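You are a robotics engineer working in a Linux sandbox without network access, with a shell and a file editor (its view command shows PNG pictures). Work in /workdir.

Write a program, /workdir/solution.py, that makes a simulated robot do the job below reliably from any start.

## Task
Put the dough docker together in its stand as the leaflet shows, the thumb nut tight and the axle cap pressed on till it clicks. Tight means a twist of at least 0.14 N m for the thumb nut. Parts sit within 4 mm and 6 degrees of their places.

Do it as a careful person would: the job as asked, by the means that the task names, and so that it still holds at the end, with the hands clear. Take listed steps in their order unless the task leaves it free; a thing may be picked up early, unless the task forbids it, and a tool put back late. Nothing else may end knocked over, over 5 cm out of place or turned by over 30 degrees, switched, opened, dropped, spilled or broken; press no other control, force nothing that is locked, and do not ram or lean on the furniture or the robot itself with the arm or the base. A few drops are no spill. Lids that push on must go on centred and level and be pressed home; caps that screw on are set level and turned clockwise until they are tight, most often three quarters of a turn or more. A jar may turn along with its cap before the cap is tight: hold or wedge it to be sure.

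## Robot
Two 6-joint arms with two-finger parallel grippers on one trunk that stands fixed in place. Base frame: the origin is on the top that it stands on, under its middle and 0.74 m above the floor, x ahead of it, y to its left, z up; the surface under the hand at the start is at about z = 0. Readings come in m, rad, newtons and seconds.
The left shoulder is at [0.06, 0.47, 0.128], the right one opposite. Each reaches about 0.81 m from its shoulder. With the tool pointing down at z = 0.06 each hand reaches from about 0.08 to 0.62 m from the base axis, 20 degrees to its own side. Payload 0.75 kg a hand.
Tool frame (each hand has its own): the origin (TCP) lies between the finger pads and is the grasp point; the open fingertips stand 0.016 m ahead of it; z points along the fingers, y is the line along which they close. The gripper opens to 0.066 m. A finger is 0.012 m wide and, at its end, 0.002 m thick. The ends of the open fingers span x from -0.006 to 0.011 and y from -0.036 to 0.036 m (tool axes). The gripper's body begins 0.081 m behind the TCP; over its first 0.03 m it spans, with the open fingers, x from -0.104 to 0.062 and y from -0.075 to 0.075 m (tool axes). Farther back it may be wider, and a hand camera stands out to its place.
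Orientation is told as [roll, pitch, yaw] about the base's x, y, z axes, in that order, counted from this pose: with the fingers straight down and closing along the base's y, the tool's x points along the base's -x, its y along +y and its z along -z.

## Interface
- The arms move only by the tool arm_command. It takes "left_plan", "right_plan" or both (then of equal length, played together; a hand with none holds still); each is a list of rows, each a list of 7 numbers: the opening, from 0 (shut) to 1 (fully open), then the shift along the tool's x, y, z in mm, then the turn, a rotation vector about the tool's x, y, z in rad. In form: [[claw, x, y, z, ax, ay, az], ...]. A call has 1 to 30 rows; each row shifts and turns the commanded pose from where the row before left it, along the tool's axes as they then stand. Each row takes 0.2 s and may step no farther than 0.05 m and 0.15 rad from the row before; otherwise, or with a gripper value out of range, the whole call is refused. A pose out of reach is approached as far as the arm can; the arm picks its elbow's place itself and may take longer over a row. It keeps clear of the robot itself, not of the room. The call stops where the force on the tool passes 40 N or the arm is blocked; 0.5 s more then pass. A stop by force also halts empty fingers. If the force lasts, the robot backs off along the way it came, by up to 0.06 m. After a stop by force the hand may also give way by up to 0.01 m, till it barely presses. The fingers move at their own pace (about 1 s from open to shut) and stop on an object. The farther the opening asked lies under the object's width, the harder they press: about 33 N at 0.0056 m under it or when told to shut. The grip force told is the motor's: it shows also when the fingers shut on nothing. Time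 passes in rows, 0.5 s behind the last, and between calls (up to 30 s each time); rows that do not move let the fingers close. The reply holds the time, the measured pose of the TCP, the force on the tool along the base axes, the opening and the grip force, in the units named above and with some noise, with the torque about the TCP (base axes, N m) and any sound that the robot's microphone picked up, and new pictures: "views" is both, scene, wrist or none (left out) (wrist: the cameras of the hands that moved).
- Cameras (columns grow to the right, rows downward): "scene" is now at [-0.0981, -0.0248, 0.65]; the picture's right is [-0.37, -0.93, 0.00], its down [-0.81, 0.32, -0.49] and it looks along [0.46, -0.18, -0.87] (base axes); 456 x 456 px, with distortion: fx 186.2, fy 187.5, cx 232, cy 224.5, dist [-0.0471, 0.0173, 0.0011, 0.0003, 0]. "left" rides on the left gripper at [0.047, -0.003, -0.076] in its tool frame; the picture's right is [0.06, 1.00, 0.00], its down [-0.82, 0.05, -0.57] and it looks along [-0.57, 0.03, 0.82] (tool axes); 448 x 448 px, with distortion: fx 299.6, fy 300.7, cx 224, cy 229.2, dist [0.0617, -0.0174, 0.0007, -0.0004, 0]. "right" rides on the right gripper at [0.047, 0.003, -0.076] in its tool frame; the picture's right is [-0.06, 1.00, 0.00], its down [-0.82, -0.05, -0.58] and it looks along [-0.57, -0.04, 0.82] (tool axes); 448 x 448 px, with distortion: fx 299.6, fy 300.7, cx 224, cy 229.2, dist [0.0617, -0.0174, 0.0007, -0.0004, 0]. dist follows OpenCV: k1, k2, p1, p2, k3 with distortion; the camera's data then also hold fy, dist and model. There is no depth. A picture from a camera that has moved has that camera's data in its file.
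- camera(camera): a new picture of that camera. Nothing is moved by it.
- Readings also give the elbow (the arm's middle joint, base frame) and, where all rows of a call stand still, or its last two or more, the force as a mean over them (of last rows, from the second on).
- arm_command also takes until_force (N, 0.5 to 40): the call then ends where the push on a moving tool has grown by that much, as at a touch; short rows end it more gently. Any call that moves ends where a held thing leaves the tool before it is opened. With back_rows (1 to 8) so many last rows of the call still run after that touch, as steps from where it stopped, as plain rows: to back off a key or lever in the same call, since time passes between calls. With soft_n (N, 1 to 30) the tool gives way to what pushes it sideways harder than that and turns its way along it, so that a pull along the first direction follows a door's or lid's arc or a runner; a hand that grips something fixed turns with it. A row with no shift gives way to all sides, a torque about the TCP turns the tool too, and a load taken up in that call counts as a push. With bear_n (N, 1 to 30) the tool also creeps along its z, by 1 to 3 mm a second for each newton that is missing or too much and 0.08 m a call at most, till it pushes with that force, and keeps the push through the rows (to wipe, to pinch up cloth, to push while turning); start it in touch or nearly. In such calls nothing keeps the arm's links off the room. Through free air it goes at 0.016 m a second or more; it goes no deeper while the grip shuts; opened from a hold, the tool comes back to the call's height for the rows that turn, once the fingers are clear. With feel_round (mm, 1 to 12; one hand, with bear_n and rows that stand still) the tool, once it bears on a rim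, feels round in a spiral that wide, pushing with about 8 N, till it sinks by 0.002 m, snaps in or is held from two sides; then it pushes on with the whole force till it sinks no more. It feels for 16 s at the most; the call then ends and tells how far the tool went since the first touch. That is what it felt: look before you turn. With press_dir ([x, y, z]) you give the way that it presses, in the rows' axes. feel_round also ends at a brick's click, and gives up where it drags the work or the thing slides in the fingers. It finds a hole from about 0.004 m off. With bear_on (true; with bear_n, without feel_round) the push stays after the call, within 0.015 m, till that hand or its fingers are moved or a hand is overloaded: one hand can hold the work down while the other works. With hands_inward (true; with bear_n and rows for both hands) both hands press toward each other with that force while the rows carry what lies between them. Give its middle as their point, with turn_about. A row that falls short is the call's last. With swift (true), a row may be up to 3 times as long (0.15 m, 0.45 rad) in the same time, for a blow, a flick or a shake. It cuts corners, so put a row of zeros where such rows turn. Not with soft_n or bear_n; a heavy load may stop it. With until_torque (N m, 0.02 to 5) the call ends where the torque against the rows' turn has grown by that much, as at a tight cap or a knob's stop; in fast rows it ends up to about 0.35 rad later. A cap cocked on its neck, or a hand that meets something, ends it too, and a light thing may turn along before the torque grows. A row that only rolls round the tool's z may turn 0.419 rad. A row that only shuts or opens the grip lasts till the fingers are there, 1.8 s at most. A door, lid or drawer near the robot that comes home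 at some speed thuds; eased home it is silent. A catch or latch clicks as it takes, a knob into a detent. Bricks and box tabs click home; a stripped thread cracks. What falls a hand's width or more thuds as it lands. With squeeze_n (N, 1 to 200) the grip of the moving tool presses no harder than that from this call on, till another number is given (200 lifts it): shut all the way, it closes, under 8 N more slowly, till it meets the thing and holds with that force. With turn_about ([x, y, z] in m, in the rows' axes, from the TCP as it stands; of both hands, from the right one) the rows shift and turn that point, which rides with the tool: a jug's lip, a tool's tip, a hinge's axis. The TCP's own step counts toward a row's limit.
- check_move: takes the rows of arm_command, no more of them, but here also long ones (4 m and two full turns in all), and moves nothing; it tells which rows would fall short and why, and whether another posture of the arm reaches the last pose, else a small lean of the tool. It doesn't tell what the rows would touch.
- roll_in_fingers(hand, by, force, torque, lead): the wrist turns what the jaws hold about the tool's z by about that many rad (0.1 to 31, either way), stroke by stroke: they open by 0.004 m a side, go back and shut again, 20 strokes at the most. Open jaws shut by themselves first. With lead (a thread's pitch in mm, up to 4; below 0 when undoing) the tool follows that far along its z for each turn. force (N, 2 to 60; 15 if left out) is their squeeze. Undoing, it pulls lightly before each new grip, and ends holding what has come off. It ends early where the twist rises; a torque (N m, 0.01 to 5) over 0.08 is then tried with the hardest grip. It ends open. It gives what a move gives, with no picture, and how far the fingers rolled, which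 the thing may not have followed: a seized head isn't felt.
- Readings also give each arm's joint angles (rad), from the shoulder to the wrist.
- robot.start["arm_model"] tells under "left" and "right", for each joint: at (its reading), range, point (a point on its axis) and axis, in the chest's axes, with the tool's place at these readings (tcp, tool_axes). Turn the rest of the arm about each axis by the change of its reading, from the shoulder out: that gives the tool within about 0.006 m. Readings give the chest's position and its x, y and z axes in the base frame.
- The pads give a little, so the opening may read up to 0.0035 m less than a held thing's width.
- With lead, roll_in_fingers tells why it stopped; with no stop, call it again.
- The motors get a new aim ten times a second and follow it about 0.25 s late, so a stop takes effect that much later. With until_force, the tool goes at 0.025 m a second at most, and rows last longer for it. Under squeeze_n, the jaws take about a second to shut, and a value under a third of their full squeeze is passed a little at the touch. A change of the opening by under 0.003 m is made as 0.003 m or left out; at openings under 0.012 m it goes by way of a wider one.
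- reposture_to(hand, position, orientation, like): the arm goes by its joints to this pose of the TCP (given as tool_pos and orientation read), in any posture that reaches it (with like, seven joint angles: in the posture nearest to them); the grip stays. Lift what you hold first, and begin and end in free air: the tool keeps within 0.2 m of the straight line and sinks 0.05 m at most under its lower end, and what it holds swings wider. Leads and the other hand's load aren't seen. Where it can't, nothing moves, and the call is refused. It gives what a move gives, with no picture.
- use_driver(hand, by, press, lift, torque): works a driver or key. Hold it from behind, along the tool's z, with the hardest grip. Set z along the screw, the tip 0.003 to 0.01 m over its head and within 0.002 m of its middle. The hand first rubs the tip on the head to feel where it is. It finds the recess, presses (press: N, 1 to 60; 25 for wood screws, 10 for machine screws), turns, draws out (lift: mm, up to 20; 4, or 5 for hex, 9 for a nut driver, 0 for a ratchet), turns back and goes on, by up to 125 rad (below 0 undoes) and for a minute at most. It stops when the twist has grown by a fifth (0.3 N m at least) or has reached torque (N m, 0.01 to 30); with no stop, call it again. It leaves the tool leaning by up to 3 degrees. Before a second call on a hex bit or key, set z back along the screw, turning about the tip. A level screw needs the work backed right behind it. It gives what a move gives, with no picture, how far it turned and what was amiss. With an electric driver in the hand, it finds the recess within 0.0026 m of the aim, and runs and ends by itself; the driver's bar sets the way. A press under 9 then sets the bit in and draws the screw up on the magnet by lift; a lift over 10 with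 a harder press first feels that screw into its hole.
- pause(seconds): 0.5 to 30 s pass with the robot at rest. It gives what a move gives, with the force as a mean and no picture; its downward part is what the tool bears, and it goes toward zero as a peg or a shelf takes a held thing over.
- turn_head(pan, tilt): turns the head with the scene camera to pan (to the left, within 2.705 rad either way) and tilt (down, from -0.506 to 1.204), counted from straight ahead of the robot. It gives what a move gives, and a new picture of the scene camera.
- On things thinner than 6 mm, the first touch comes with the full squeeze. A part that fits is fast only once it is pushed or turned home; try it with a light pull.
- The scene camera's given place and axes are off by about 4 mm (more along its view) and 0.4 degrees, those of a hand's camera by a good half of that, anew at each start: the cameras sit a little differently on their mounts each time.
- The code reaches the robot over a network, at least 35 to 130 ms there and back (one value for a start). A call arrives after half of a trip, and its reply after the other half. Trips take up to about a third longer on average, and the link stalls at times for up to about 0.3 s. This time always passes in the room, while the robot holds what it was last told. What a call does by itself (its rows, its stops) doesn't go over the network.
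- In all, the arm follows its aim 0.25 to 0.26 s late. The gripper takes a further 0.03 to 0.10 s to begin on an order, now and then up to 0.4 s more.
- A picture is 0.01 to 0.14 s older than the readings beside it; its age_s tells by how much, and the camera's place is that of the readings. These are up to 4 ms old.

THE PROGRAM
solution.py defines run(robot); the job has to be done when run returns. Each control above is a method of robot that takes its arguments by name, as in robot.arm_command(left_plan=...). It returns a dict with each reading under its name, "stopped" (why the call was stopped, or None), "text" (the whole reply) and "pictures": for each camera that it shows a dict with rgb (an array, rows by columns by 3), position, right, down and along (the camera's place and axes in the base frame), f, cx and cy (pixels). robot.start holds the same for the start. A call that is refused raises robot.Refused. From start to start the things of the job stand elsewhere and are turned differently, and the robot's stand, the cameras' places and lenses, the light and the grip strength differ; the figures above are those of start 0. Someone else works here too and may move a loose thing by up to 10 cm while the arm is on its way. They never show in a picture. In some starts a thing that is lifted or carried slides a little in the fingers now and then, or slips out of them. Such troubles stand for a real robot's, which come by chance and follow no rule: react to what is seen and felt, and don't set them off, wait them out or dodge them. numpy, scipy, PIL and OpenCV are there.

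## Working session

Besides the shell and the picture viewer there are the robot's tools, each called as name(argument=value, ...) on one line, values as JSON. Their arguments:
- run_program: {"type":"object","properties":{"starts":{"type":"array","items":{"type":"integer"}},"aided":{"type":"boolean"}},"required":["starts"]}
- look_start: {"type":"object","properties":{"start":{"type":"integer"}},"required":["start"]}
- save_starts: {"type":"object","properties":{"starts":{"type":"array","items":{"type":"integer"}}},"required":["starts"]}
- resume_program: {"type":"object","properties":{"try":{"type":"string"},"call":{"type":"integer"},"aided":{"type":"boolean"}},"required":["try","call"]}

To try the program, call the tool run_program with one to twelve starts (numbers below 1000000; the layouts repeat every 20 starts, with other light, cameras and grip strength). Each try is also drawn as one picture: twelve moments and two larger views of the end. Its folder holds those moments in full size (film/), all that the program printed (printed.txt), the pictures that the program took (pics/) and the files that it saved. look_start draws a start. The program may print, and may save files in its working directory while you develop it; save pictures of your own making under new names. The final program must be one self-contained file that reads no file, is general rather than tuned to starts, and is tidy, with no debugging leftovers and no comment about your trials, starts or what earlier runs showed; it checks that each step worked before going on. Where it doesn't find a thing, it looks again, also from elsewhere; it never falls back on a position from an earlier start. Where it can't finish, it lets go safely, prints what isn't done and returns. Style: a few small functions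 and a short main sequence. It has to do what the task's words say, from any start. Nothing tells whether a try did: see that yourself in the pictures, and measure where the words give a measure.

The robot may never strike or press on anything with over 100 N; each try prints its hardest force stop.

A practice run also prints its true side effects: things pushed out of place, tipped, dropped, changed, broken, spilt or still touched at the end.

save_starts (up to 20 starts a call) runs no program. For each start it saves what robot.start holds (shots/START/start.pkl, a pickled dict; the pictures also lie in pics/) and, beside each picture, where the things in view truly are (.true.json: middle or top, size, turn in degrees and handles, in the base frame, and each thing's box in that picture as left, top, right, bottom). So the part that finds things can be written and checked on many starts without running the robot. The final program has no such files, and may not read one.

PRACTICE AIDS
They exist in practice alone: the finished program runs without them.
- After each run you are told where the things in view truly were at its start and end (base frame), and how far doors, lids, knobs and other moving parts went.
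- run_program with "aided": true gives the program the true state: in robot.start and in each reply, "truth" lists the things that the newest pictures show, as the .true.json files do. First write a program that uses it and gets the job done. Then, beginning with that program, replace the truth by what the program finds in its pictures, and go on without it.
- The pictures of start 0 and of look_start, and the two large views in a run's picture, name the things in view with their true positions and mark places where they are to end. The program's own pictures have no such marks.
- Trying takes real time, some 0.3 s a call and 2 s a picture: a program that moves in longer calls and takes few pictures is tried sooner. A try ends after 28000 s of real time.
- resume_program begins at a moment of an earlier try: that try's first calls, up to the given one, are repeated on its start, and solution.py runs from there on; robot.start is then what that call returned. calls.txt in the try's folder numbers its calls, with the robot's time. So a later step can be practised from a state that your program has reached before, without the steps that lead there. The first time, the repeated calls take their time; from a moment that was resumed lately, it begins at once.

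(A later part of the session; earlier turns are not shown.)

```bash
cd /workdir && cat src/i_*.py src/j_*.py
```

```text
# ---------------------------------------------------------------- taking parts and setting them down

HOLD = {'disc': (0.003, 0, 0.01), 'spacer': (0.003, 0, 0.01), 'wheel': (0.0002, 0, 0.0065), 'nut': (0.002, 0, 0.0125), 'cap': (0.003, 0, 0.013)}
RING_LEAN = 0.48  # the hand's camera then looks straight down through the hole
FOUR_PINS = 0.053  # the gap is less than this unless each finger bears on two pins of a wheel
LEANS = (0.0, 0.25, RING_LEAN, 0.8)  # a part that is held so can be brought onto the axle, if the arm reaches


def leaning(yaw, lean=0.0):
    """Axes of a tool that points down and toward a heading, its camera uppermost."""
    return turn(yaw * Z) @ turn((np.pi - lean) * Y) @ turn(np.pi * Z)


def fingertips(gap):
    return np.array([[x, side * (gap / 2 + 0.002), z] for x, z in ((-0.002, 0.0168), (0.009, 0.0174)) for side in (1, -1)])


def above_ground(bench, points):
    return np.min(points[:, 2] - BOARD_TOP * on_board(bench.board, points, 0.005))


def strain(q):
    """How awkward a posture is: near the joints' ends, stretched or with a straight wrist."""
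    margins = np.r_[q - JOINT_LOW, JOINT_HIGH - q + [0, 0, 0.25, 0, 0, 0], q[2] - 0.4, abs(q[4]) - 0.2]
    return np.sum(np.clip(0.5 - margins, 0, None) ** 2) + 0.02 * q[3] ** 2


def best_way(bench, arm, options, gap, without=None):
    """Of some lists of poses, each with a cost, the one that the arm goes through best (or None) with its whole cost."""
    things, best = bench.obstacles(arm, without), (np.inf, None)
    for cost, poses in sorted(options, key=lambda option: option[0]):
        q = arm.joints(poses[0]) if cost < best[0] else None
        path = None if q is None else arm.chain(q, poses[1:], 0.03)
        if path is not None and np.all(([q] + path < JOINT_HIGH - 0.04) & ([q] + path > JOINT_LOW + 0.04)):
            room = min(clearance(arm, q, things, gap) for q in [q] + path)
            cost += max(strain(q) for q in [q] + path) + 0.02 * norm(q - arm.q) + 30 * max(0.025 - room, 0) + 200 * max(0.008 - room, 0)
            best = (cost, poses) if room > 0.002 and cost < best[0] else best
    return best


def opening(kind):
    return 0.065 if kind == 'wheel' else 2 * RADIUS[kind] + 0.012


def on_peg(kind, pose):
    return pose.R[2, 2] > 0.99 and pose.p[2] - HEIGHT[kind] > BOARD_TOP + 0.005


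def grasps(bench, arm, kind, pose):
    """The ways to come down on a part and take it by its rim, each with a cost."""
    centre, hold = centre_of(kind, pose), np.array(HOLD[kind])
    axes = pose.R if kind == 'wheel' else swing(Z, pose.R[:, 2]) @ turn(heading(pose.R[:, 2]) * Z)
    yaws = np.arange(0, 2 * np.pi - 0.01, np.pi / (5 if kind == 'wheel' else 10))
    for yaw, lean in product(yaws, LEANS + tuple(np.arange(0.95, 6.1, 0.15))):
        R = axes @ leaning(yaw, lean)
        cost = 0.8 * abs(lean - RING_LEAN * on_peg(kind, pose)) if lean in arm.leans else 3 + abs(wrap(lean))
        for aside in (0, 0.003, -0.003)[:3 if kind == 'cap' else 1]:
            if R[2, 2] < -0.6 and abs(R[2, 1]) < 0.3:
                tool = Pose(centre, R) @ Pose(aside * X - hold)
                tool = tool + max(0.0015 - above_ground(bench, tool @ fingertips(opening(kind))), 0) * Z
                if (tool.inverse() @ centre)[2] < 0.0155:
                    yield cost + 2 * abs(R[2, 1]) + 170 * abs(aside), [tool + 0.05 * Z, tool]


def best_grasp(bench, kind, pose):
    """The cost, the arm and the way of the best grasp of a part."""
    ways, askew = [], Pose(centre_of(kind, pose) + HEIGHT[kind] / 2 * Z)
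    for arm in bench.arms:
        options = list(grasps(bench, arm, kind, pose))
        if kind == 'cap':  # it is about as tall as wide, so that at need it can be taken askew
            options += [(cost + 7, poses) for cost, poses in grasps(bench, arm, kind, askew)]
        cost, way = best_way(bench, arm, options, opening(kind), pose)
        ways.append((cost + 5 * norm(pose.p - arm.shoulder), arm, way))
    return min(ways, key=lambda option: option[0])


def measure_load(arm, views):
    """Finds how the part lies in the fingers. Gives the angle by which it has tipped."""
    kind, held = arm.load
    views, shape = [view.in_hand() for view in views], {'cap': solid(kind), 'nut': close_nut}.get(kind) or close_ring(kind)
    spin, centre = 0.05 * (kind == 'wheel'), centre_of(kind, held)
    near = fit(views, shape, held, [0.001, 0.001, 0.0005, 0.015, 0.015, spin], (4, 2, 1.5, 1))
    guesses = [Pose(centre, turn(angle * Y)) @ (held + -centre) for angle in np.linspace(-0.6, 0.6, 9)]
    far = max((refit(views, shape, guess, [0.0015] * 3 + [0.06, 0.06, spin], (8, 4, 2, 1.5, 1), 6) for guess in guesses), key=lambda result: result[1])
    arm.load = kind, (far if far[1] > near[1] + 0.12 else near)[0]
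    print('  load', desc(held.inverse() @ arm.load[1]), 'share %.2f %.2f' % (near[1], far[1]))  # dbg
    measure_load.last = near, far  # dbg
    return norm(np.cross(held.R[:, 2], arm.load[1].R[:, 2]))


def choose(bench, kind):
    """The pose of a part to take, with the arm and the way. Parts that are off their pegs come first."""
    poses = [pose for other, pose in bench.loose if other == kind]
    for pose in sorted(poses, key=lambda pose: on_peg(kind, pose) + norm(pose.p - bench.by_reach(pose.p)[0].shoulder)):
        _, arm, way = best_grasp(bench, kind, pose)
        if way:
            return pose, arm, way
    bench.forget(pose)
    bench.snags = []
    raise Failed(f'there is no room to take the {kind}')


def pick(bench, kind):
    """Takes a part that lies about. Gives the arm that holds it."""
    (pose, arm, way), gap = choose(bench, kind), opening(kind)
    arm.grip(gap)
    bench.travel(arm, way[0])
    view = arm.look()
    bench.forget(pose)
    seen, share, _ = fit([view], solid(kind), pose, [0.001, 0.001, 0.0005, 0, 0, 0])
    print(' pick', kind, arm.name, 'lean %.2f' % np.arccos(-way[1].R[:, 2] @ pose.R[:, 2] * .9999), 'seen %.2f colour %.2f' % (share, coloured([view], kind, seen)), ((seen.p - pose.p) * 1000).round(1))  # dbg
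    if share + 0.3 * coloured([view], kind, seen) < 0.55 or norm(seen.p - pose.p) > 0.003:
        raise Failed(f'the {kind} is not where it was')
    goal = way[1] + (seen.p - pose.p) * [1, 1, 0]
    hold = goal.inverse() @ centre_of(kind, seen)
    arm.ease(goal + 0.012 * Z, hold, -0.008 * Z)
    arm.creep(goal, hold, arm.way)
    if arm.pose().p[2] > goal.p[2] + 0.0015:
        arm.creep(goal, hold, arm.way)
    print('  off', ((arm.pose() @ hold - goal @ hold) * 1000).round(1))  # dbg
    if arm.pose().p[2] < goal.p[2] + 0.004:
        arm.grip(0)
    least = FOUR_PINS if kind == 'wheel' and bench.round < 2 else 1.6 * RADIUS[kind]
    most = gap - (0.005 if kind == 'cap' else 0.009)
    print('  gap', arm.gap)  # dbg
    if not least < arm.gap < most:
        bench.snags += list(arm.pose() @ fingertips(arm.gap)) * (arm.gap > most)
        raise Failed(f'the fingers have missed the {kind}')
    held = arm.pose().inverse() @ seen
    arm.load = kind, held + -centre_of(kind, held)[1] * Y
    arm.move(arm.pose() + 0.012 * Z, 0.004)
    arm.move(arm.pose() + 0.04 * Z)
    return arm


def free_spots(bench, things):
    """A few places on the board with room round them."""
    def room(spot):
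        return np.min(norm((things[:, :3] - spot)[:, :2]) - things[:, 3] + np.maximum(things[:, 2] - 0.06, 0) / 2)

    found = []
    for spot in sorted(bench.board @ (grid(1, 0.2, 0.08 * X, 0.24 * Y) + 0.04 * X), key=room, reverse=True):
        if not found or room(spot) > 0.04 and min(norm(spot - other) for other in found) > 0.07:
            found.append(spot)
    return found[:5]


def settings(bench, arm, spot):
    """The ways to set the held part down on a spot, on an end or on its side, each with a cost."""
    kind, held = arm.load
    body = held @ np.vstack([rim(PIN_REACH if kind == 'wheel' else RADIUS[kind], z, 24)[:, :3] for z in (0, -HEIGHT[kind])])
    leans = np.arange(-0.9, 0.7, 0.02)
    tilts = np.arccos(np.clip([leaning(0, lean)[2] @ held.R[:, 2] for lean in leans], -1, 1))
    for rest, yaw in product((0, np.pi / 2, np.pi), np.arange(12) * np.pi / 6):
        miss = np.abs(tilts - rest)
        tool = Pose(spot, leaning(yaw, leans[np.argmin(miss)])) @ Pose(-centre_of(kind, held))
        tool = tool + (0.0008 - above_ground(bench, tool @ np.vstack([body, fingertips(arm.gap)]))) * Z
        if miss.min() < 0.8:
            yield 3 * miss.min() + 10 * max(miss.min() - 0.3, 0) + np.sin(rest), [tool + 0.04 * Z, tool]


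def put_down(bench, arm):
    """Sets the held part on the board so that it can be taken again as well as may be."""
    (kind, held), least, way = arm.load, np.inf, None
    options = [best_way(bench, arm, [option], arm.gap + 0.012)
               for spot in free_spots(bench, bench.obstacles(arm)) for option in settings(bench, arm, spot)]
    for cost, poses in sorted(options, key=lambda option: option[0])[:40]:
        cost += min(best_grasp(bench, kind, poses[1] @ held)[0], 20) if poses else 0
        least, way = (cost, poses) if cost < least else (least, way)
    if not way:
        raise Failed(f'there is no room to set the {kind} down')
    print(' put down', kind, desc(way[1] @ held))  # dbg
    bench.travel(arm, way[0])
    arm.ease(way[1] + 0.008 * Z, held.p, -0.008 * Z)
    arm.creep(way[1], held.p, arm.way)
    arm.release()
    arm.move(arm.pose() + 0.04 * Z, 0.01)
    bench.last_seen = way[1].p


# ---------------------------------------------------------------- putting parts on the axle

PITCH, THREAD_LENGTH, CAP_DEPTH = 0.00125, 0.008, 0.010
TIGHT, FIRM = 0.3, 0.24  # twists as read, with about 0.06 N m of the wrist's friction in them
FINGERTIPS = np.array([0.0034, 0, 0.017])


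def place_of(kinds):
    """The height on the axle at which the top of the last of some parts belongs."""
    return TIP + HEIGHT['cap'] - CAP_DEPTH if kinds[-1] == 'cap' else stack_top(kinds)


def note_tip(bench, tip):
    """Notes how the frame leans in its stand."""
    seat = bench.stand @ SEAT
    bench.frame = Pose(tip, swing(Z, unit(tip - seat.p)) @ seat.R) @ Pose(-TIP * Z)


def stations(arm, tool, hider, attempt=0):
    """A pose to come in by, and two on both sides of a tool's pose from which its camera sees past a point of the tool."""
    sight, across = tool.R @ (hider - arm.mount.p), tool.R @ [1, (0, 0.2, -0.2)[attempt], 0]
    shadow, aside = sight * [1, 1, 0] * 0.025 / -sight[2], (0.042 + 0.007 * attempt) * unit(across * [1, 1, 0])
    return [tool + (0.003 * attempt * Z - shadow + shift) for shift in (0.018 * Z - aside, -aside, aside)]


def sight_axle(bench, arm, station, hider, new=None):
    """Finds the axle, which may have a new part on it, from both sides of a pose on the frame. Gives the pictures."""
    tops = [(bench.stack[-1], place_of(bench.stack))] if bench.stack else []
    if new:
        tops += [(new, place_of(bench.stack + [new]) + more) for more in (0, THREAD_LENGTH / 2, THREAD_LENGTH)[:3 if new == 'nut' else 1]]
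    for attempt in range(3):
        tool, views = bench.frame @ station, []
        entry, *sides = stations(arm, tool, hider, attempt)
        if norm(arm.pose().p - tool.p) > 0.06 or norm(turn_of(arm.pose().R.T @ tool.R)) > 0.3 or attempt:
            bench.travel(arm, entry)
        for side in sides:
            arm.move(side, 0.015)
            views.append(arm.look())
        tip, clear = tip_in(views, bench.stand @ SEAT, tops)
        if 'cap' in (new, *bench.stack):
            capped = tip_in(views, bench.stand @ SEAT, [('cap', place_of(ORDER))], False)
            tip, clear = capped if coloured(views, 'cap', Pose(capped[0] + 0.007 * Z)) > 0.5 else (tip, clear)
        print('  tip', ((tip - bench.stand @ SEAT @ (TIP * Z)) * 1000).round(1), round(clear, 2))  # dbg
        if clear > (0.36 if norm(bench.frame @ (TIP * Z) - tip) < 0.002 else 0.47):
            note_tip(bench, tip)
            return views
        if attempt == 1:
            bench.go(arm, arm.rest())
            watch_stand(bench, bench.other(arm))
            bench.frame = bench.stand @ SEAT
    raise Failed('the axle is not to be seen')


def slide_depth(bench, kind):
    """How far the hand takes a part down the axle."""
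    room = TIP - stack_top(bench.stack)
    return {'nut': room - THREAD_LENGTH, 'cap': CAP_DEPTH}.get(kind) or min(0.066 + HEIGHT[kind], room - 0.005)


def way_on(bench, arm, kind, held, margin=0.0):
    """The axes, in those of the frame, with which a part that is held so is best put on; None if the arm cannot do it."""
    options = []
    for yaw in np.arange(10) * np.pi / 5:
        over, down = (bench.frame @ Pose((TIP + HEIGHT[kind] + height) * Z, turn(yaw * Z)) @ held.inverse()
                      for height in (0.012 + margin, -slide_depth(bench, kind)))
        options.append((0, stations(arm, over, held.p) + [over, down]))
    way = best_way(bench, arm, options, opening(kind), bench.frame)[1]
    return way and Pose(R=(bench.frame.inverse() @ way[-1] @ held).R)


def fetch(bench, kind):
    """Finds and takes a part, setting it down and taking it anew till it is held well. Gives the arm and the part's spin."""
    holds = {lean: Pose(HOLD[kind]) @ Pose(R=leaning(0, lean).T) @ Pose(HEIGHT[kind] / 2 * Z) for lean in LEANS}
    for arm in bench.arms:
        arm.leans = [lean for lean, held in holds.items() if way_on(bench, arm, kind, held, 0.006)]
    for _ in range(5):
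        bench.find_parts()
        arm = pick(bench, kind)
        axis = arm.load[1].R[:, 2]
        if -0.1 < np.arctan2(axis[0], -axis[2]) < 0.9 and abs(axis[1]) < 0.15:
            measure_load(arm, [arm.look()])
            spin = way_on(bench, arm, *arm.load)
            if spin:
                return arm, spin
        put_down(bench, arm)
    raise Failed(f'the {kind} cannot be taken in a good way')


def thread(bench, arm, spin):
    """Brings the hole of the held part onto the tip of the axle. Gives the hole's mouth in the tool's axes."""
    def at(height):
        return Pose((TIP + HEIGHT[kind] + height) * Z) @ spin @ arm.load[1].inverse()

    def mouth():
        return arm.load[1] @ (-HEIGHT[kind] * Z)

    kind = arm.load[0]
    for _ in range(5):
        measure_load(arm, sight_axle(bench, arm, at(0.012), arm.load[1].p))
        arm.ease(bench.frame @ at(0.002), mouth(), -0.008 * Z)
        before = bench.frame.inverse() @ arm.pose() @ mouth() - TIP * Z  # dbg
        arm.creep(bench.frame @ at(-0.009), mouth(), arm.way)
        tipped = measure_load(arm, [arm.look()])
        inside = TIP - (bench.frame.inverse() @ arm.pose() @ mouth())[2]
        print('  before', (before * 1000).round(1), 'inside %.1f' % (inside * 1000), 'tipped %.2f' % tipped)  # dbg
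        if inside > 0.0045 and tipped < 0.1:
            return mouth()
        arm.move(arm.pose() + 0.014 * Z, 0.005)
        if tipped > 0.1:
            break
    raise Failed(f'the {kind} does not go onto the axle')


def slide(bench, arm, mouth, height):
    """Takes a part down the axle till its mouth is at a height, or till it sticks."""
    for _ in range(2):
        left = (bench.frame.inverse() @ arm.pose() @ mouth)[2] - height
        if left < 0.002 or not arm.move(arm.pose() + -left * bench.frame.R[:, 2], 0.005, until_force=14)['stopped']:
            break


def rise(bench, arm):
    """Opens the fingers, draws them back and takes them up past the axle's tip."""
    arm.release()
    back = arm.pose() @ Pose(-0.025 * Z)
    up = back + max(TIP + 0.04 - (bench.frame.inverse() @ back.p)[2], 0) * bench.frame.R[:, 2]
    arm.follow(arm.chain(arm.q, [back, up], 0.01) or arm.line(back, 0.01))


def over_axle(bench, arm, height, lean, gap):
    """The best pose for a tool at some height over the axle's tip."""
    tip = bench.frame @ (TIP * Z)
    _, way = best_way(bench, arm, [(0, [Pose(tip + height * Z, leaning(yaw, lean))]) for yaw in np.arange(20) * np.pi / 10], gap)
    if not way:
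        raise Failed('there is no room over the axle')
    return way[0]


def height_off(bench, arm, kind):
    """How far a new part on the axle is above its place, or None if it is not to be seen there."""
    arm.grip(0.05)
    views = sight_axle(bench, arm, bench.frame.inverse() @ over_axle(bench, arm, 0.045, RING_LEAN, 0.05), 0.01 * Z, kind)
    top = place_of(bench.stack + [kind])
    fits = [fit(views, on_top(kind), bench.frame @ Pose((top + more) * Z), [0.001, 0.001, 0.002, 0, 0, 0], (3, 2, 1.5))
            for more in (0, 0.004, 0.008)[:3 if kind in ('nut', 'cap') else 1]]
    pose, share, _ = max(fits, key=lambda result: result[1])
    off = bench.frame.inverse() @ pose.p - top * Z
    under = coloured(views, bench.stack[-1], bench.frame @ Pose(stack_top(bench.stack) * Z)) if bench.stack else 0
    print('  on axle', kind, (off * 1000).round(1), 'share %.2f colour %.2f under %.2f' % (share, coloured(views, kind, pose), under))  # dbg
    if kind == 'wheel':
        return 0 if coloured(views, kind, pose) > 0.5 > under else None
    return off[2] if share + 0.5 * coloured(views, kind, pose) > 0.7 else None


def nut_grip(bench, arm, height):
    """The tool's pose on the nut, with the fingers closing along the line on which the frame can rock."""
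    grip = bench.frame @ Pose((place_of(ORDER[:-1]) + height + 0.0075) * Z)
    return min((grip @ Pose(R=leaning(yaw)) for yaw in (np.pi / 2, -np.pi / 2)), key=lambda goal: abs(arm.inverse(goal)[5] + 1.2))


def grip_nut(arm, goal):
    for _ in range(2):
        if norm(arm.pose().p - goal.p) > 0.0022:
            arm.ease(goal, 0 * Z, -0.006 * Z)
    if abs(arm.pose().p[2] - goal.p[2]) < 0.004:
        arm.grip(0)
    if abs(arm.gap - 2 * RADIUS['nut'] + 0.0015) > 0.003:
        raise Failed('the fingers have missed the nut')
    arm.slacken()


def take_nut(bench, arm, height):
    """Takes the nut where it is on the axle and sets the frame upright by it."""
    goal = nut_grip(bench, arm, height)
    arm.grip(FULL_GAP)
    bench.travel(arm, goal + 0.045 * Z)
    arm.move(goal + 0.006 * Z, 0.006)
    grip_nut(arm, goal)
    seat = bench.stand @ SEAT
    note_tip(bench, seat @ (seat.inverse() @ bench.frame @ (TIP * Z) * [0, 1, 1]))
    for _ in range(2):
        arm.move(nut_grip(bench, arm, height), 0.003)
    arm.slacken()


def tighten(arm):
    """Turns the held nut on in small steps till it is tight, or firm when the fingers begin to slip. Tells if it is."""
    def twist():
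        return -arm.pose().R[:, 2] @ arm.send([np.zeros(6)])[arm.name + '_ft_torque']

    most = 0
    for _ in range(30):
        arm.send([[0, 0, 0, 0, 0, 0.02]])
        now = twist()
        now = np.mean([twist() for _ in range(3)]) if now > 0.18 else now
        most = max(most, now)
        print('   step q6 %.3f T %.3f' % (arm.q[5], now), arm.gap)  # dbg
        if most > TIGHT or most > max(FIRM, now + 0.04):
            break
    return most > FIRM


def screw_nut(bench, arm, height):
    """Turns the nut down in half turns, then tight."""
    take_nut(bench, arm, height)
    snug = height < 0.001
    for _ in range(24):
        start = arm.q[5]
        if snug and tighten(arm):
            return
        step = [0, 0, 0.05 * PITCH * 1000 / (2 * np.pi), 0, 0, 0.05]
        snug = bool(arm.send([step] * int(min(2.9 - arm.q[5], np.pi) / 0.05), until_torque=0.1)['stopped'])
        height = max(height - (arm.q[5] - start) * PITCH / (2 * np.pi), 0)
        print('  stroke %.2f..%.2f' % (start, arm.q[5]), desc((bench.stand @ SEAT).inverse() @ arm.pose())[:20], 'height %.1f' % (height * 1000), arm.gap)  # dbg
        if arm.gap < 0.024:
            raise Failed('the nut has slipped from the fingers')
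        goal = nut_grip(bench, arm, height)
        arm.grip(0.056)
        arm.follow(arm.arc(arm.q, np.r_[arm.q[:5], arm.inverse(goal)[5] - arm.error[5]], 2))
        grip_nut(arm, goal)
    raise Failed('the nut does not get tight')


def press_home(bench, arm, point, forces):
    """Presses down the axle with a point of the tool, harder each time, till there is a click."""
    for force in forces:
        if not bench.cap_clicked():
            arm.press(point, -force * bench.frame.R[:, 2])


def press_cap(bench, arm, height):
    """Presses the cap, which stands on the axle, with the tips of the shut fingers."""
    arm.grip(0)
    top = over_axle(bench, arm, HEIGHT['cap'] - CAP_DEPTH + height + 0.03, 0.0, 0.0) + -0.03 * Z
    goal = top @ Pose(-FINGERTIPS)
    bench.travel(arm, goal + 0.03 * Z)
    arm.ease(goal + 0.005 * Z, FINGERTIPS, -0.008 * Z)
    arm.creep(goal + -0.001 * Z, FINGERTIPS, arm.way)
    press_home(bench, arm, FINGERTIPS, (6, 13, 20))
    arm.move(arm.pose() + 0.025 * Z, 0.01)


def put_on(bench, kind):
    """Fetches a part and lets it down the axle. Gives the arm that did so."""
    arm, spin = fetch(bench, kind)
    bench.clicks = sum(arm.clicks for arm in bench.arms)
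    mouth = thread(bench, arm, spin)
    arm.load = None
    if kind == 'cap':
        press_home(bench, arm, mouth, (5, 8, 11))
    else:
        slide(bench, arm, mouth, TIP - slide_depth(bench, kind))
    rise(bench, arm)
    return arm


def add_part(bench, kind):
    """Puts the next part on the axle. After a mishap it first looks whether the part is there already."""
    arm = bench.by_reach(bench.frame.p)[0]
    off = height_off(bench, arm, kind) if bench.round else None
    if off is None:
        arm = put_on(bench, kind)
        off = height_off(bench, arm, kind)
    if off is not None and kind == 'nut':
        screw_nut(bench, arm, off)
        rise(bench, arm)
        off = height_off(bench, arm, kind)
    if off is not None and kind == 'cap' and not bench.cap_clicked():
        press_cap(bench, arm, off)
        off = height_off(bench, arm, kind)
    if off is None or abs(off) > 0.003:
        raise Failed(f'the {kind} is not in its place')
    bench.stack.append(kind)


def set_upright(bench):
    """Straightens the frame if it leans in its stand."""
    arm, seat = bench.by_reach(bench.frame.p)[0], bench.stand @ SEAT
    for attempt in range(4):
        if attempt or bench.round:
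            arm.grip(0.05)
            sight_axle(bench, arm, bench.frame.inverse() @ over_axle(bench, arm, 0.045, RING_LEAN, 0.05), 0.01 * Z)
        if norm(bench.frame @ (TIP * Z) - seat @ (TIP * Z)) < 0.003:
            return
        take_nut(bench, arm, 0)
        rise(bench, arm)
    raise Failed('the frame leans in its stand')
```

```bash
cd /workdir && cat src/k_*.py; cat dev/data.py dev/loads.py tmp/a8.py dev/full.py dev/log.py; cat dev/mk.sh dev/final.sh dev/sum.sh
```

```text
# ---------------------------------------------------------------- the job

def free_hand(bench, arm):
    """Sets down what a hand holds and lifts it clear."""
    if arm.load and arm.load[0] == 'frame':
        bench.park(bench.other(arm))
        arm.move(arm.pose() + 0.04 * Z, 0.01)
        arm.move(bench.lifted_from + 0.1 * Z)
        arm.move(bench.lifted_from + 0.002 * Z, 0.01)
        bench.frame = None
    elif arm.load and arm.gap > 0.01:
        arm.move(arm.pose() + 0.02 * Z, 0.01)
        return put_down(bench, arm)
    elif bench.on_axle(arm.pose().p):
        return rise(bench, arm)
    if arm.claw == 0 or arm.pose().p[2] < 0.1:
        bench.last_seen = arm.pose().p
        arm.release()
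        arm.move(arm.pose() + 0.04 * Z, 0.01)


def let_go(bench):
    for arm in bench.arms:
        try:
            free_hand(bench, arm)
        except Exception as mishap:
            print(f'Trouble in freeing the {arm.name} hand: {mishap}')


def persist(bench, step, *arguments):
    """Tries a step till it has worked."""
    for bench.round in range(7):
        try:
            return step(bench, *arguments)
        except Exception as mishap:
            print(f'Trouble: {mishap}')
            if not isinstance(mishap, Failed): print('CRASH', traceback.format_exc()[-700:])  # dbg
            let_go(bench)
    raise Failed


def run(robot):
    bench = Bench(robot)
    steps = [('surveying the board', Bench.survey), ('finding the parts', Bench.find_parts), ('seating the frame', seat_frame)]
    steps += [(f'putting on part {i + 1} ({kind})', add_part, kind) for i, kind in enumerate(ORDER)]
    steps += [('setting the frame upright', set_upright)]
    try:
        while steps:
            persist(bench, *steps[0][1:])
            steps.pop(0)
    except Failed:
        print('Not done: ' + ', '.join(step[0] for step in steps))
    for arm in bench.arms:
        try:
            persist(bench, Bench.park, arm)
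        except Failed:
            print(f'Not done: taking the {arm.name} arm away')
import sys; sys.path.insert(0,'/workdir/dev')
from S import *
import S, pickle, glob
np.set_printoptions(precision=4, suppress=True, linewidth=200)
def load(run):
    log,extra=pickle.load(open(f'/workdir/runs/{run}/log.pkl','rb')); return log,extra
class Fake:
    def __init__(s,log): s.start=log[0][2]
def truth(log,upto=None):
    T={}
    for n,k,r in log[:upto]:
        for t in r.get('truth',[]): T[(t['name'],)+(tuple(t['centre'][:2]) if t['name'] in('spacer','end disc','pin wheel') else ())]=t
    return list(T.values())
def show(v,k=1,gamma=.7):
    im=((np.clip(v.image,0,255)/255)**gamma*255).astype(np.uint8)
    return cv2.resize(im,None,fx=k,fy=k,interpolation=cv2.INTER_CUBIC)
def sheet(ims,path,cols=None):
    cols=cols or max(1,min(len(ims),1900//ims[0].shape[1])); ims=[cv2.resize(np.ascontiguousarray(i),ims[0].shape[1::-1]) for i in ims]
    ims=ims+[ims[0]*0]*(-len(ims)%cols)
    cv2.imwrite(path,np.vstack([np.hstack(ims[i:i+cols]) for i in range(0,len(ims),cols)])[...,::-1])
def overlay(v,items,size=380,margin=12,centre=None,half=None,label='',gamma=.7,raw=None,dots=True):
    """items: (shape,pose) pairs; crops round them"""
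    P=[]
    for shape,pose in items:
        p,t,tint=visible_outline(v,shape,pose)
        if len(p):
            uv=v.project(pose@p); off,pw=v.edges(uv,v.normals(pose@p,t@pose.R.T),tint,1.5); P.append(np.c_[uv,(np.abs(off)<.8)&(pw>2.4)])
    P=np.vstack(P) if P else np.zeros((0,3))
    if centre is None:
        centre=(P[:,:2].min(0)+P[:,:2].max(0))/2 if len(P) else np.array([224,224.])
    if half is None: half=np.ptp(P[:,:2],axis=0).max()/2+margin if len(P) else 224
    k=size/2/half; A=np.array([[-k,0,size/2+k*centre[0]],[0,-k,size/2+k*centre[1]]])
    if not v.arm: A=np.array([[k,0,size/2-k*centre[0]],[0,k,size/2-k*centre[1]]])
    im=cv2.warpAffine(((np.clip(v.raw if hasattr(v,'raw') else v.image,0,255)/255)**gamma*255).astype(np.uint8),A,(size,size),flags=cv2.INTER_CUBIC)
    if dots:
        for u,w,g in P: cv2.circle(im,tuple(int(round(x*8)) for x in A@[u,w,1]),9,(0,255,0) if g else (255,0,255),-1,cv2.LINE_AA,3)
    cv2.putText(im,str(label),(3,12),0,.42,(255,255,0))
    return im
def views_of(log,arms=None,lo=0,hi=None):
    arms=arms or {h:Arm(Fake(log),h) for h in ('left','right')}
    for i,(n,k,r) in list(enumerate(log))[lo:hi]:
        for h,a in arms.items():
            if h+'_tool_pos' in r: a.read(r)
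            if i and h in r.get('pictures',{}):
                v=View(r['pictures'][h],a); v.raw=r['pictures'][h]['rgb']; v.i=i; yield v
def calibrated(run):
    log,_=load(run); cal,marks,kinds,board=pickle.load(open('/workdir/tmp/cal2.pkl','rb'))[run]
    arms={h:Arm(Fake(log),h) for h in ('left','right')}
    for h,a in arms.items(): a.error,a.mount=cal[h]
    return log,list(views_of(log,arms)),marks,kinds,board
KIND={'end disc':'disc','spacer':'spacer','pin wheel':'wheel'}
def true_views(run):
    """views with cameras calibrated against the true ring places"""
    log,V,marks,kinds,board=calibrated(run)
    T=[(KIND[t['name']],np.r_[t['centre'][:2],t['foot_top_z'][1]]) for t in truth(log) if t['name'] in KIND]
    obs=[]
    for v in V:
        for k,m in zip(kinds[:11],marks[:11]):
            if norm(m-v.camera.p)<.4 and v.shows(m[None])[0]:
                p,s,c=fit([v],ring(k),Pose(m),[.005]*3+[0]*3,(3,2,1.5))
                P=min((t[1] for t in T),key=lambda t:norm(t-m))
                if s>.6 and c>30 and norm(P-m)<.015: obs.append((v,P,v.project(p.p)))
    for a in {v.arm for v in V}:
        O=[o for o in obs if o[0].arm is a]; W=[v for v in V if v.arm is a]
        def res(x):
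            cam={v:a.pose(v.q,x*ERROR_SIZE)@a.mount for v in W}
            return np.r_[x,np.concatenate([v.project(P,cam[v])-uv for v,P,uv in O])/.3]
        a.error=least_squares(res,a.error/ERROR_SIZE,loss='soft_l1',f_scale=3).x*ERROR_SIZE
    return log,list(views_of(log,{v.arm.name:v.arm for v in V}))
def fit_dims(items,make,d,free,reaches=(4,3,2,1.5,1.5)):
    """items: (view,pose); make(d)->shape ; d dict"""
    d=dict(d)
    for reach in reaches:
        J=[];E=[];W=[]
        for v,pose in items:
            eye=pose.inverse()@v.camera.p; rows=make(d)(eye)
            if not len(rows): continue
            ok=v.shows(pose@rows[:,:3])&(norm(rows[:,:3]-eye)<.33)
            if not ok.any(): continue
            P=pose@rows[ok,:3]; uv=v.project(P); n=v.normals(P,rows[ok,3:6]@pose.R.T); off,pw=v.edges(uv,n,rows[ok,6:],reach)
            cols=[]
            for k in free:
                r2=make({**d,k:d[k]+1e-6})(eye)
                cols.append(((v.project(pose@r2[ok,:3])-uv)*n).sum(1)*1e3 if len(r2)==len(rows) else off*0)
            J.append(np.array(cols).T);E.append(off);W.append(np.clip((pw-1.5)/6,0,1))
        J,E,W=np.vstack(J),np.concatenate(E),np.concatenate(W); st=np.zeros(len(free))
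        for sc in reach/np.array([1,2,3,3]):
            w=W/(1+((E-J@st)/sc)**2)**2; st=np.linalg.solve(J.T@(J*w[:,None])+np.eye(len(free))*.5,J.T@(w*E))
        for k,s in zip(free,st): d[k]+=s/1000
    print({k:round(float(d[k])*1000,2) for k in free},'good',((np.abs(E-J@st)<.8)&(W>.15)).mean().round(2))
    return d
exec(open('/workdir/dev/log.py').read())
def bench_at(run,mark):
    log,(marks,_)=load(run); n,st=marks[mark]; return log,unpack(Fake(log),st),n
def run_views(run,mark,lo=0,hi=None):
    log,b,n=bench_at(run,mark); return log,b,list(views_of(log,{'left':b.left,'right':b.right},lo,hi))
_bench_at=bench_at
def bench_at(run,mark):
    log,b,n=_bench_at(run,mark)
    if not hasattr(b,'leaflet'):
        v=View([r for nme,k,r in log if nme=='turn_head'][0]['pictures']['scene']); board=board_in(v); L=leaflet_in(v,board)
        m=load(run)[1][0]['survey'][0]; q=[a.q for a in b.arms]; V=list(views_of(log,{'left':b.left,'right':b.right},0,m+1))
        b.board=best_fit(V,board_shape,[board],[0.004, 0.004, 0, 0, 0, 0.02], 0.024)[0]; b.leaflet=b.board@board.inverse()@L
        for a in b.arms: a.read(log[n][2])
    return log,b,n
from data import *
NAME={'wheel': 'pin wheel', 'disc': 'end disc', 'nut': 'thumb nut', 'cap': 'axle cap','spacer':'spacer'}
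def load_cases(runs):
    """(run, call, kind, views, before, after, true tilt)"""
    out=[]
    for run in runs:
        log,b,n=bench_at(run,'frame'); arms={'left':b.left,'right':b.right}
        V={v.i:v for v in views_of(log,arms,n)}
        for i,(nm,k,r) in enumerate(log):
            for hand,kind,before,after in r.get('loads',[]):
                v=V[i]; two=i-2 in V and norm(V[i-2].tool.p-v.tool.p)>.06 and norm(V[i-2].tool.p-v.tool.p)<.11 and v.tool.p[2]>.19
                c=v.tool@centre_of(kind,unflat(after))
                T=[t for t in r.get('truth',[]) if t['name']==NAME[kind] and norm(np.array(t['centre'])-c)<.014]
                ex=np.diff(T[0]['foot_top_z'])[0] if T else np.nan
                D=2*(PIN_REACH if kind=='wheel' else RADIUS[kind]); H=HEIGHT[kind]
                tilt=np.arcsin(min(ex/np.hypot(D,H),1))-np.arctan2(H,D)
                out.append((run,i,kind,[V[i-2],v] if two else [v],unflat(before),unflat(after),tilt))
    return out
def cached():
    class A: pass
    out=[]
    for r,i,k,VV,a,b,t in pickle.load(open('/workdir/tmp/loads.pkl','rb')):
        V=[]
        for pic,gap,mount,tool,free in VV:
            v=View(pic); v.arm=A(); v.arm.mount=unflat(mount); v.gap,v.tool,v.free,v.raw=gap,unflat(tool),free,pic['rgb']; v.camera=v.arm.mount; V.append(v)
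        out.append((r,i,k,V,unflat(a),unflat(b),t))
    return out
import sys,io,contextlib,time; sys.path.insert(0,'/workdir/dev')
from loads import *
S.desc=desc
from multiprocessing import Pool
C=cached()
def f(k):
    run,i,kind,V,a,b,t=C[k]; arm=V[0].arm; arm.load=kind,a
    with contextlib.redirect_stdout(io.StringIO()): tp=measure_load(arm,V)
    n,fr=measure_load.last; tl=lambda p:np.arccos(min((V[-1].tool@p).R[2,2],1))
    return run,i,kind,len(V),t,tl(a),tl(n[0]),n[1],tl(fr[0]),fr[1],tp,norm(centre_of(kind,fr[0])-centre_of(kind,a))*1000
t=time.time()
with Pool(4) as p: R=p.map(f,range(len(C)))
print(time.time()-t)
for r in R:
    if r[10]>.04 or r[4]>.12 or r[9]-r[7]>.1: print('%s %d %s n%d true %.2f was %.2f near %.2f (%.2f) far %.2f (%.2f) tipped %.2f d %.1f'%r)
for k in RADIUS: print(k,np.percentile([r[7] for r in R if r[2]==k],[0,10,50,90]))
_persist = persist
def persist(bench, step, *arguments):
    if FAULTS['on'] and step in (seat_frame, add_part) and FAULTS['rng'].random() < (FAULTS['frame'] if step is seat_frame else FAULTS['part']):
        FAULTS['count'] = int(FAULTS['rng'].choice([2, 3, 3, 4]))
    r = _persist(bench, step, *arguments)
    FAULTS['count'] = 0
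    if step is not Bench.park: bench.robot.mark({'add_part': 'ring%d' % len(bench.stack), 'seat_frame': 'frame'}.get(step.__name__, step.__name__), bench)
    if step is Bench.find_parts: FAULTS['on'] = FAULTS['use'] and all(p.R[2, 2] > .99 for k, p in bench.loose if k == 'cap')
    return r
FAULTS = dict(use=True, on=False, count=0, frame=.7, part=.15)
_send = Arm.send
def send(self, rows, **options):
    if FAULTS['count'] and self.load and len(rows) >= 5 and not options:
        FAULTS['count'] -= 1
        if not FAULTS['count']:
            _send(self, rows[:max(1, int(len(rows) * FAULTS['rng'].uniform(.2, 1)))])
            print('FORCED DROP', self.load[0], desc(self.pose()))
            self.claw = min(1, (self.gap + .008) / FULL_GAP); _send(self, [np.zeros(6)] * 3)
            self.claw, self.load = 0, None; _send(self, [np.zeros(6)] * 2)
            raise Failed('forced drop')
    return _send(self, rows, **options)
Arm.send = send
def breakaway(bench):
    arm = bench.by_reach(bench.frame.p)[0]; take_nut(bench, arm, 0); out = []
    for _ in range(14):
        arm.send([[0, 0, 0, 0, 0, -0.02]])
        out.append('%.2f:%.2f' % (arm.q[5], np.mean([-arm.pose().R[:, 2] @ arm.send([np.zeros(6)])[arm.name + '_ft_torque'] for _ in range(3)])))
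    print('BREAKAWAY', ' '.join(out)); rise(bench, arm)
def run(robot):
    FAULTS['rng'] = np.random.default_rng(int(abs(sum(robot.start['left_tool_pos']) + 3 * sum(robot.start['right_tool_pos']) + 7 * sum(robot.start['left_ft_force'])) * 1e4))
    robot, bench = begin(robot)
    try:
        steps = [(Bench.survey,), (Bench.find_parts,), (seat_frame,)] + [(add_part, k) for k in ORDER] + [(set_upright,)]
        if STATE: steps = steps[(3 + len(bench.stack) if bench.frame and bench.frame.R[2, 2] > .9 else 1):]
        try:
            for s in steps: persist(bench, *s)
            print('ALL DONE')
            if BREAK: breakaway(bench)
        except Failed:
            print('NOT DONE', s)
        for arm in bench.arms: persist(bench, Bench.park, arm)
    except Exception:
        print(traceback.format_exc()[-900:])
    robot.save()
    print(' ' * 2100 + '.')
BREAK = False

import pickle, traceback, base64, time
np.set_printoptions(precision=4, suppress=True, linewidth=200)
class Spy:
    def __init__(s, robot):
        s._r = robot; s.start = robot.start; s.Refused = robot.Refused; s.log = [('start', {}, robot.start)]; s.marks = {}
    def __getattr__(s, name):
        def f(**k):
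            t0 = time.time(); r = getattr(s._r, name)(**k); s.log.append((name, k, r)); r['real'] = (t0, time.time())
            if r.get('stopped'): print('  [%d] stopped:' % (len(s.log) - 1), r['stopped'][:100])
            for l in r['text'].split('\n'):
                if not l.startswith(('left_', 'right_', 'chest', 'head pan', 'time', 'left joints allow', 'right joints allow', 'stops so far')) and l.strip() and l not in (r.get('stopped') or ''):
                    print('  [%d]' % (len(s.log) - 1), l[:150])
            return r
        return f
    def mark(s, name, bench):
        s.marks[name] = (len(s.log) - 1, pack(bench)); print('mark', name, len(s.log) - 1, 't=%.0f' % s.log[-1][2].get('time', 0))
    def save(s, extra=None): pickle.dump((s.log, (s.marks, extra)), open('log.pkl', 'wb'))
def flat(o):
    if isinstance(o, Pose): return ('Pose', o.p.copy(), o.R.copy())
    if isinstance(o, (list, tuple)): return type(o)(flat(x) for x in o)
    if isinstance(o, dict): return {k: flat(v) for k, v in o.items()}
    return o.copy() if isinstance(o, np.ndarray) else o
def unflat(o):
    if isinstance(o, tuple) and len(o) == 3 and isinstance(o[0], str) and o[0] == 'Pose': return Pose(o[1], o[2])
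    if isinstance(o, (list, tuple)): return type(o)(unflat(x) for x in o)
    if isinstance(o, dict): return {k: unflat(v) for k, v in o.items()}
    return o
def pack(bench):
    return flat(({k: v for k, v in vars(bench).items() if k not in ('robot', 'arms', 'left', 'right')},
                 [{k: v for k, v in vars(a).items() if k not in ('robot', 'reply')} for a in bench.arms]))
def unpack(robot, state):
    b, arms = unflat(state); bench = Bench.__new__(Bench); vars(bench).update(b); bench.robot = robot
    bench.arms = bench.left, bench.right = Arm.__new__(Arm), Arm.__new__(Arm)
    for a, d in zip(bench.arms, arms):
        vars(a).update(d); a.robot = robot; a.reply = robot.start
    return bench
STATE = None
def begin(robot):
    robot = Spy(robot)
    return robot, unpack(robot, pickle.loads(base64.b64decode(STATE))) if STATE else Bench(robot)
def desc(p): return '%s %s' % ((p.p * 1000).round(1), np.degrees(turn_of(p.R)).round(1))
#!/bin/bash
# mk.sh [extra files]: builds solution.py and dev/S.py
cd /workdir; cat src/*.py > dev/S.py; cat src/*.py "$@" > solution.py; python3 -c "import ast;ast.parse(open('solution.py').read())" && wc -l solution.py
#!/bin/bash
cd /workdir; cat src/*.py | grep -v '# dbg$' > solution.py; python3 dev/names.py solution.py; wc -l solution.py
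#!/bin/bash
# sum.sh NNN : troubles of a batch
for d in /workdir/runs/$1_start*; do echo "== $(basename $d)"; grep -nE "Trouble|FORCED|CRASH|DONE|BREAK|Not done|put down|heard: [^s]|stopped.*(force|blocked)" $d/printed.txt | cut -c1-${3:-130} | head -${2:-16}; done
```

```bash
cd /workdir && cp -r src src_ctx8 && cat dev/sub.py && grep -h "before" runs/027_start*/printed.txt | head -40 && sed -n 1,40p runs/028_start112/printed.txt | cut -c1-200
```

```text
def sub(f,a,b):
    f=f if f.startswith('/') else '/workdir/'+f
    s=open(f).read(); assert s.count(a)==1,(f,a,s.count(a)); open(f,'w').write(s.replace(a,b))
  before [0.3 0.4 1.5] inside 8.9
  before [-0.6  1.   0.1] inside 6.0
  before [-0.7  0.2  2.4] inside 9.2
  before [ 0.2 -0.2  1.1] inside 7.8
  before [-0.3 -0.4  2.4] inside 8.4
  before [-0.3 -0.4  2.7] inside 7.8
  before [ 0.  -0.6  2.2] inside 8.5
  before [-0.4 -0.3  1. ] inside 8.1
  before [-0.1  0.1 -0.9] inside 7.8
  before [-1.4 -0.3  1.8] inside 9.0
  before [ 0.2 -0.5  2.9] inside 12.1
  before [ 1.1 -0.1  2.3] inside 12.1
  before [ 0.1 -0.7  2.3] inside 7.0
  before [-0.3  1.2  3.7] inside 7.6
  before [0.5 0.6 3.5] inside 7.4
  before [-0.1 -0.7  1. ] inside 6.0
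  before [0.2 0.5 2.3] inside 0.6
  before [-0.7 -0.1  3.5] inside 9.7
  before [0.9 0.3 1.3] inside 6.4
  before [ 0.7 -0.   4.6] inside 11.7
  before [0.5 0.2 2.2] inside 8.4
  before [ 1.1 -0.4  0.4] inside 5.6
  before [-0.1  0.   2.8] inside 8.6
  before [-0.2  0.2  2.1] inside 10.6
  before [-0.9 -0.7  0.9] inside 7.2
  before [-0.1  0.3 -0.4] inside 6.5
  before [-0.4  0.1  1. ] inside 8.7
  before [-0.9  0.4  1.1] inside 9.3
  before [-0.3  0.4  0.9] inside 3.7
  before [-0.1  0.1  2.6] inside 7.2
  before [-0.7  0.2  1.9] inside 8.5
  before [-0.9 -0.9  3. ] inside 0.9
  before [-0.2  0.2  2.6] inside 12.3
  before [-0.6  0.2  2.1] inside 8.6
  before [-0.1 -0.2  1.9] inside 9.5
  before [-0.6 -0.3 -0.2] inside 5.5
  before [0.2 0.4 0.7] inside 8.0
  before [ 0.7 -0.5  3.6] inside 5.9
  before [0.2 0.9 2. ] inside 9.7
  before [-0.5 -0.2  3. ] inside 7.0
Trouble: the left hand does not see the rings
Trouble: the left hand does not see the rings
survey 0.12 13 15
mark survey 96 t=271
 locate wheel [281. 214.  24.] [279.8 214.6  32.1] [  0.    0.  -17.4] share 0.66 colour 1.00 3
 locate wheel [191. 124.  24.] [190.  124.3  32.8] [  0.    0.  -17.4] share 0.61 colour 1.00 3
 locate nut [ 366. -219.   26.] [ 365.6 -217.7   26.1] [0. 0. 0.] share 0.59 colour 1.00 3
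 locate cap [ 410. -325.   29.] [ 413.1 -324.7   29.1] [0. 0. 0.] share 0.97 colour 1.00 3
mark find_parts 178 t=453
grip right [-10.5 -91.8  79.8] [-84.7  57.3 -43.6] frame [283.4  37.6  24. ] [-0.2 90.   0.2] [281.5  36.5  25.4] [-0.3 89.9  0.2] share 0.81 red 0.99
stand [215.9 -77.9  23.5] [0.  0.  0.2] [216.2 -77.9  24. ] [0.  0.  0.5] share 0.90 2
stand [216.2 -77.9  24. ] [0.  0.  0.5] [216.3 -77.7  24. ] [0.  0.  0.4] share 0.70 2
 frame [-1.3 -0.4 -0.9] [-0.3  0.1  0.5] share 0.67
at [ 0.2 -0.7  2.9] [ 0.1 -0.2 -0. ]
stand [216.3 -77.7  24. ] [0.  0.  0.4] [216.2 -77.7  24.3] [0.  0.  0.6] share 0.66 2
 frame [ 0.7 -0.3  2.4] [-0.1 -0.6 -0.2] share 0.75
seated [ 0.7 -0.3  2.4] [-0.1 -0.6 -0.2]
mark frame 217 t=534
 pick disc right lean 0.48 seen 1.00 colour 1.00 [ 0.3 -0.  -0.1]
  off [-1.3 -0.   0.8]
  gap 0.0349
  load [-0.  -0.2 -0.1] [-0.   0.1 -0. ] share 0.78 0.79
  tip [-1.5 -2.7  2. ] 0.69
  AIM 1.4 310
  load [ 0.1 -0.  -0.1] [0.2 0.2 0. ] share 0.91 0.91
  load [ 0. -0.  0.] [-0.2  0.  -0. ] share 0.82 0.85
  TRUE 243 [0.22, -0.003, 0.201] tilt 0.06
  before [-0.4 -0.4  2.3] inside 1.3 tipped 0.00
  tip [-1.3 -3.1  2. ] 0.7
  load [ 0. -0. -0.] [0.1 0.2 0. ] share 0.88 0.88
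  load [ 0. -0. -0.] [ 0.1  0.  -0. ] share 0.74 0.75
  TRUE 255 [0.218, -0.007, 0.194] tilt 0.06
  before [0.2 0.4 3. ] inside 8.2 tipped 0.00
  tip [-1.8 -3.1  1.8] 0.76
  on axle disc [-0.5 -2.   0.4] share 0.78 colour 0.88 under 0.00
mark ring1 263 t=610
 pick wheel left lean 0.48 seen 0.64 colour 1.00 [ 0.1 -1.2  0.3]
  off [-0.2  0.5  0.6]
  gap 0.0536
  load [ 0.3  0.4 -0.1] [ 0.1 -0.1  0. ] share 0.44 0.50
```

```bash
cd /workdir && for r in 100 105; do echo == $r; grep -n -B6 -A6 "thud" runs/028_start$r/printed.txt | cut -c1-170 | head -60; done; grep -c thud runs/02[5678]_start*/printed.txt
```

```text
== 100
24-  before [-1.   0.4  0.9] inside 0.3 tipped 0.00
25-  tip [-0.3 -0.  -1. ] 0.77
26-  load [-0. -0. -0.] [0.  0.1 0. ] share 0.93 0.93
27-  load [ 0. -0.  0.] [ 0.  -0.1 -0. ] share 0.76 0.85
28-  TRUE 146 [0.218, -0.056, 0.192] tilt 0.00
29-  before [ 0.2 -0.4  0.9] inside 8.8 tipped 0.00
30:  [148] heard: thud
31-  tip [-2.5 -0.  -1. ] 0.69
32-  on axle disc [-0.5 -0.1  0.9] share 0.76 colour 0.88 under 0.00
33-mark ring1 154 t=333
34- pick wheel left lean 0.48 seen 0.62 colour 1.00 [ 0.1 -0.2  0.1]
35-  off [ 0.7 -1.1  0.4]
36-  gap 0.0538
== 105
24-  before [-0.2  1.2  0.8] inside 0.2 tipped 0.00
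25-  tip [-1.4  0.6  0. ] 0.73
26-  load [ 0.  0. -0.] [-0.   0.1  0. ] share 0.96 0.97
27-  load [ 0.  0. -0.] [ 0.  -0.2  0. ] share 0.88 0.90
28-  TRUE 145 [0.168, -0.006, 0.194] tilt 0.00
29-  before [-0.3  0.2  0.4] inside 8.1 tipped 0.00
30:  [147] heard: thud
31-  tip [-2.9  2.3 -1.2] 0.69
32-  on axle disc [0.5 1.3 1. ] share 0.78 colour 0.88 under 0.00
33-mark ring1 153 t=327
34- pick wheel left lean 0.48 seen 0.82 colour 1.00 [ 0.1 -0.   0. ]
35-  off [-0.4 -1.8  1.5]
36-  gap 0.0537
runs/025_start40/printed.txt:0
runs/025_start43/printed.txt:0
runs/025_start46/printed.txt:0
runs/025_start49/printed.txt:0
runs/025_start50/printed.txt:0
runs/025_start52/printed.txt:0
runs/025_start54/printed.txt:0
runs/025_start56/printed.txt:0
runs/026_start61/printed.txt:1
runs/026_start62/printed.txt:1
runs/026_start63/printed.txt:0
runs/026_start64/printed.txt:0
runs/026_start65/printed.txt:0
runs/026_start66/printed.txt:0
runs/026_start67/printed.txt:2
runs/026_start68/printed.txt:0
runs/026_start69/printed.txt:0
runs/026_start70/printed.txt:0
runs/026_start71/printed.txt:1
runs/026_start73/printed.txt:2
runs/027_start82/printed.txt:1
runs/027_start83/printed.txt:0
runs/027_start84/printed.txt:2
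runs/027_start86/printed.txt:0
runs/027_start87/printed.txt:2
runs/027_start88/printed.txt:0
runs/027_start89/printed.txt:0
runs/027_start90/printed.txt:0
runs/027_start91/printed.txt:0
runs/027_start94/printed.txt:0
runs/028_start100/printed.txt:1
runs/028_start101/printed.txt:0
runs/028_start104/printed.txt:1
runs/028_start105/printed.txt:1
runs/028_start112/printed.txt:0
```

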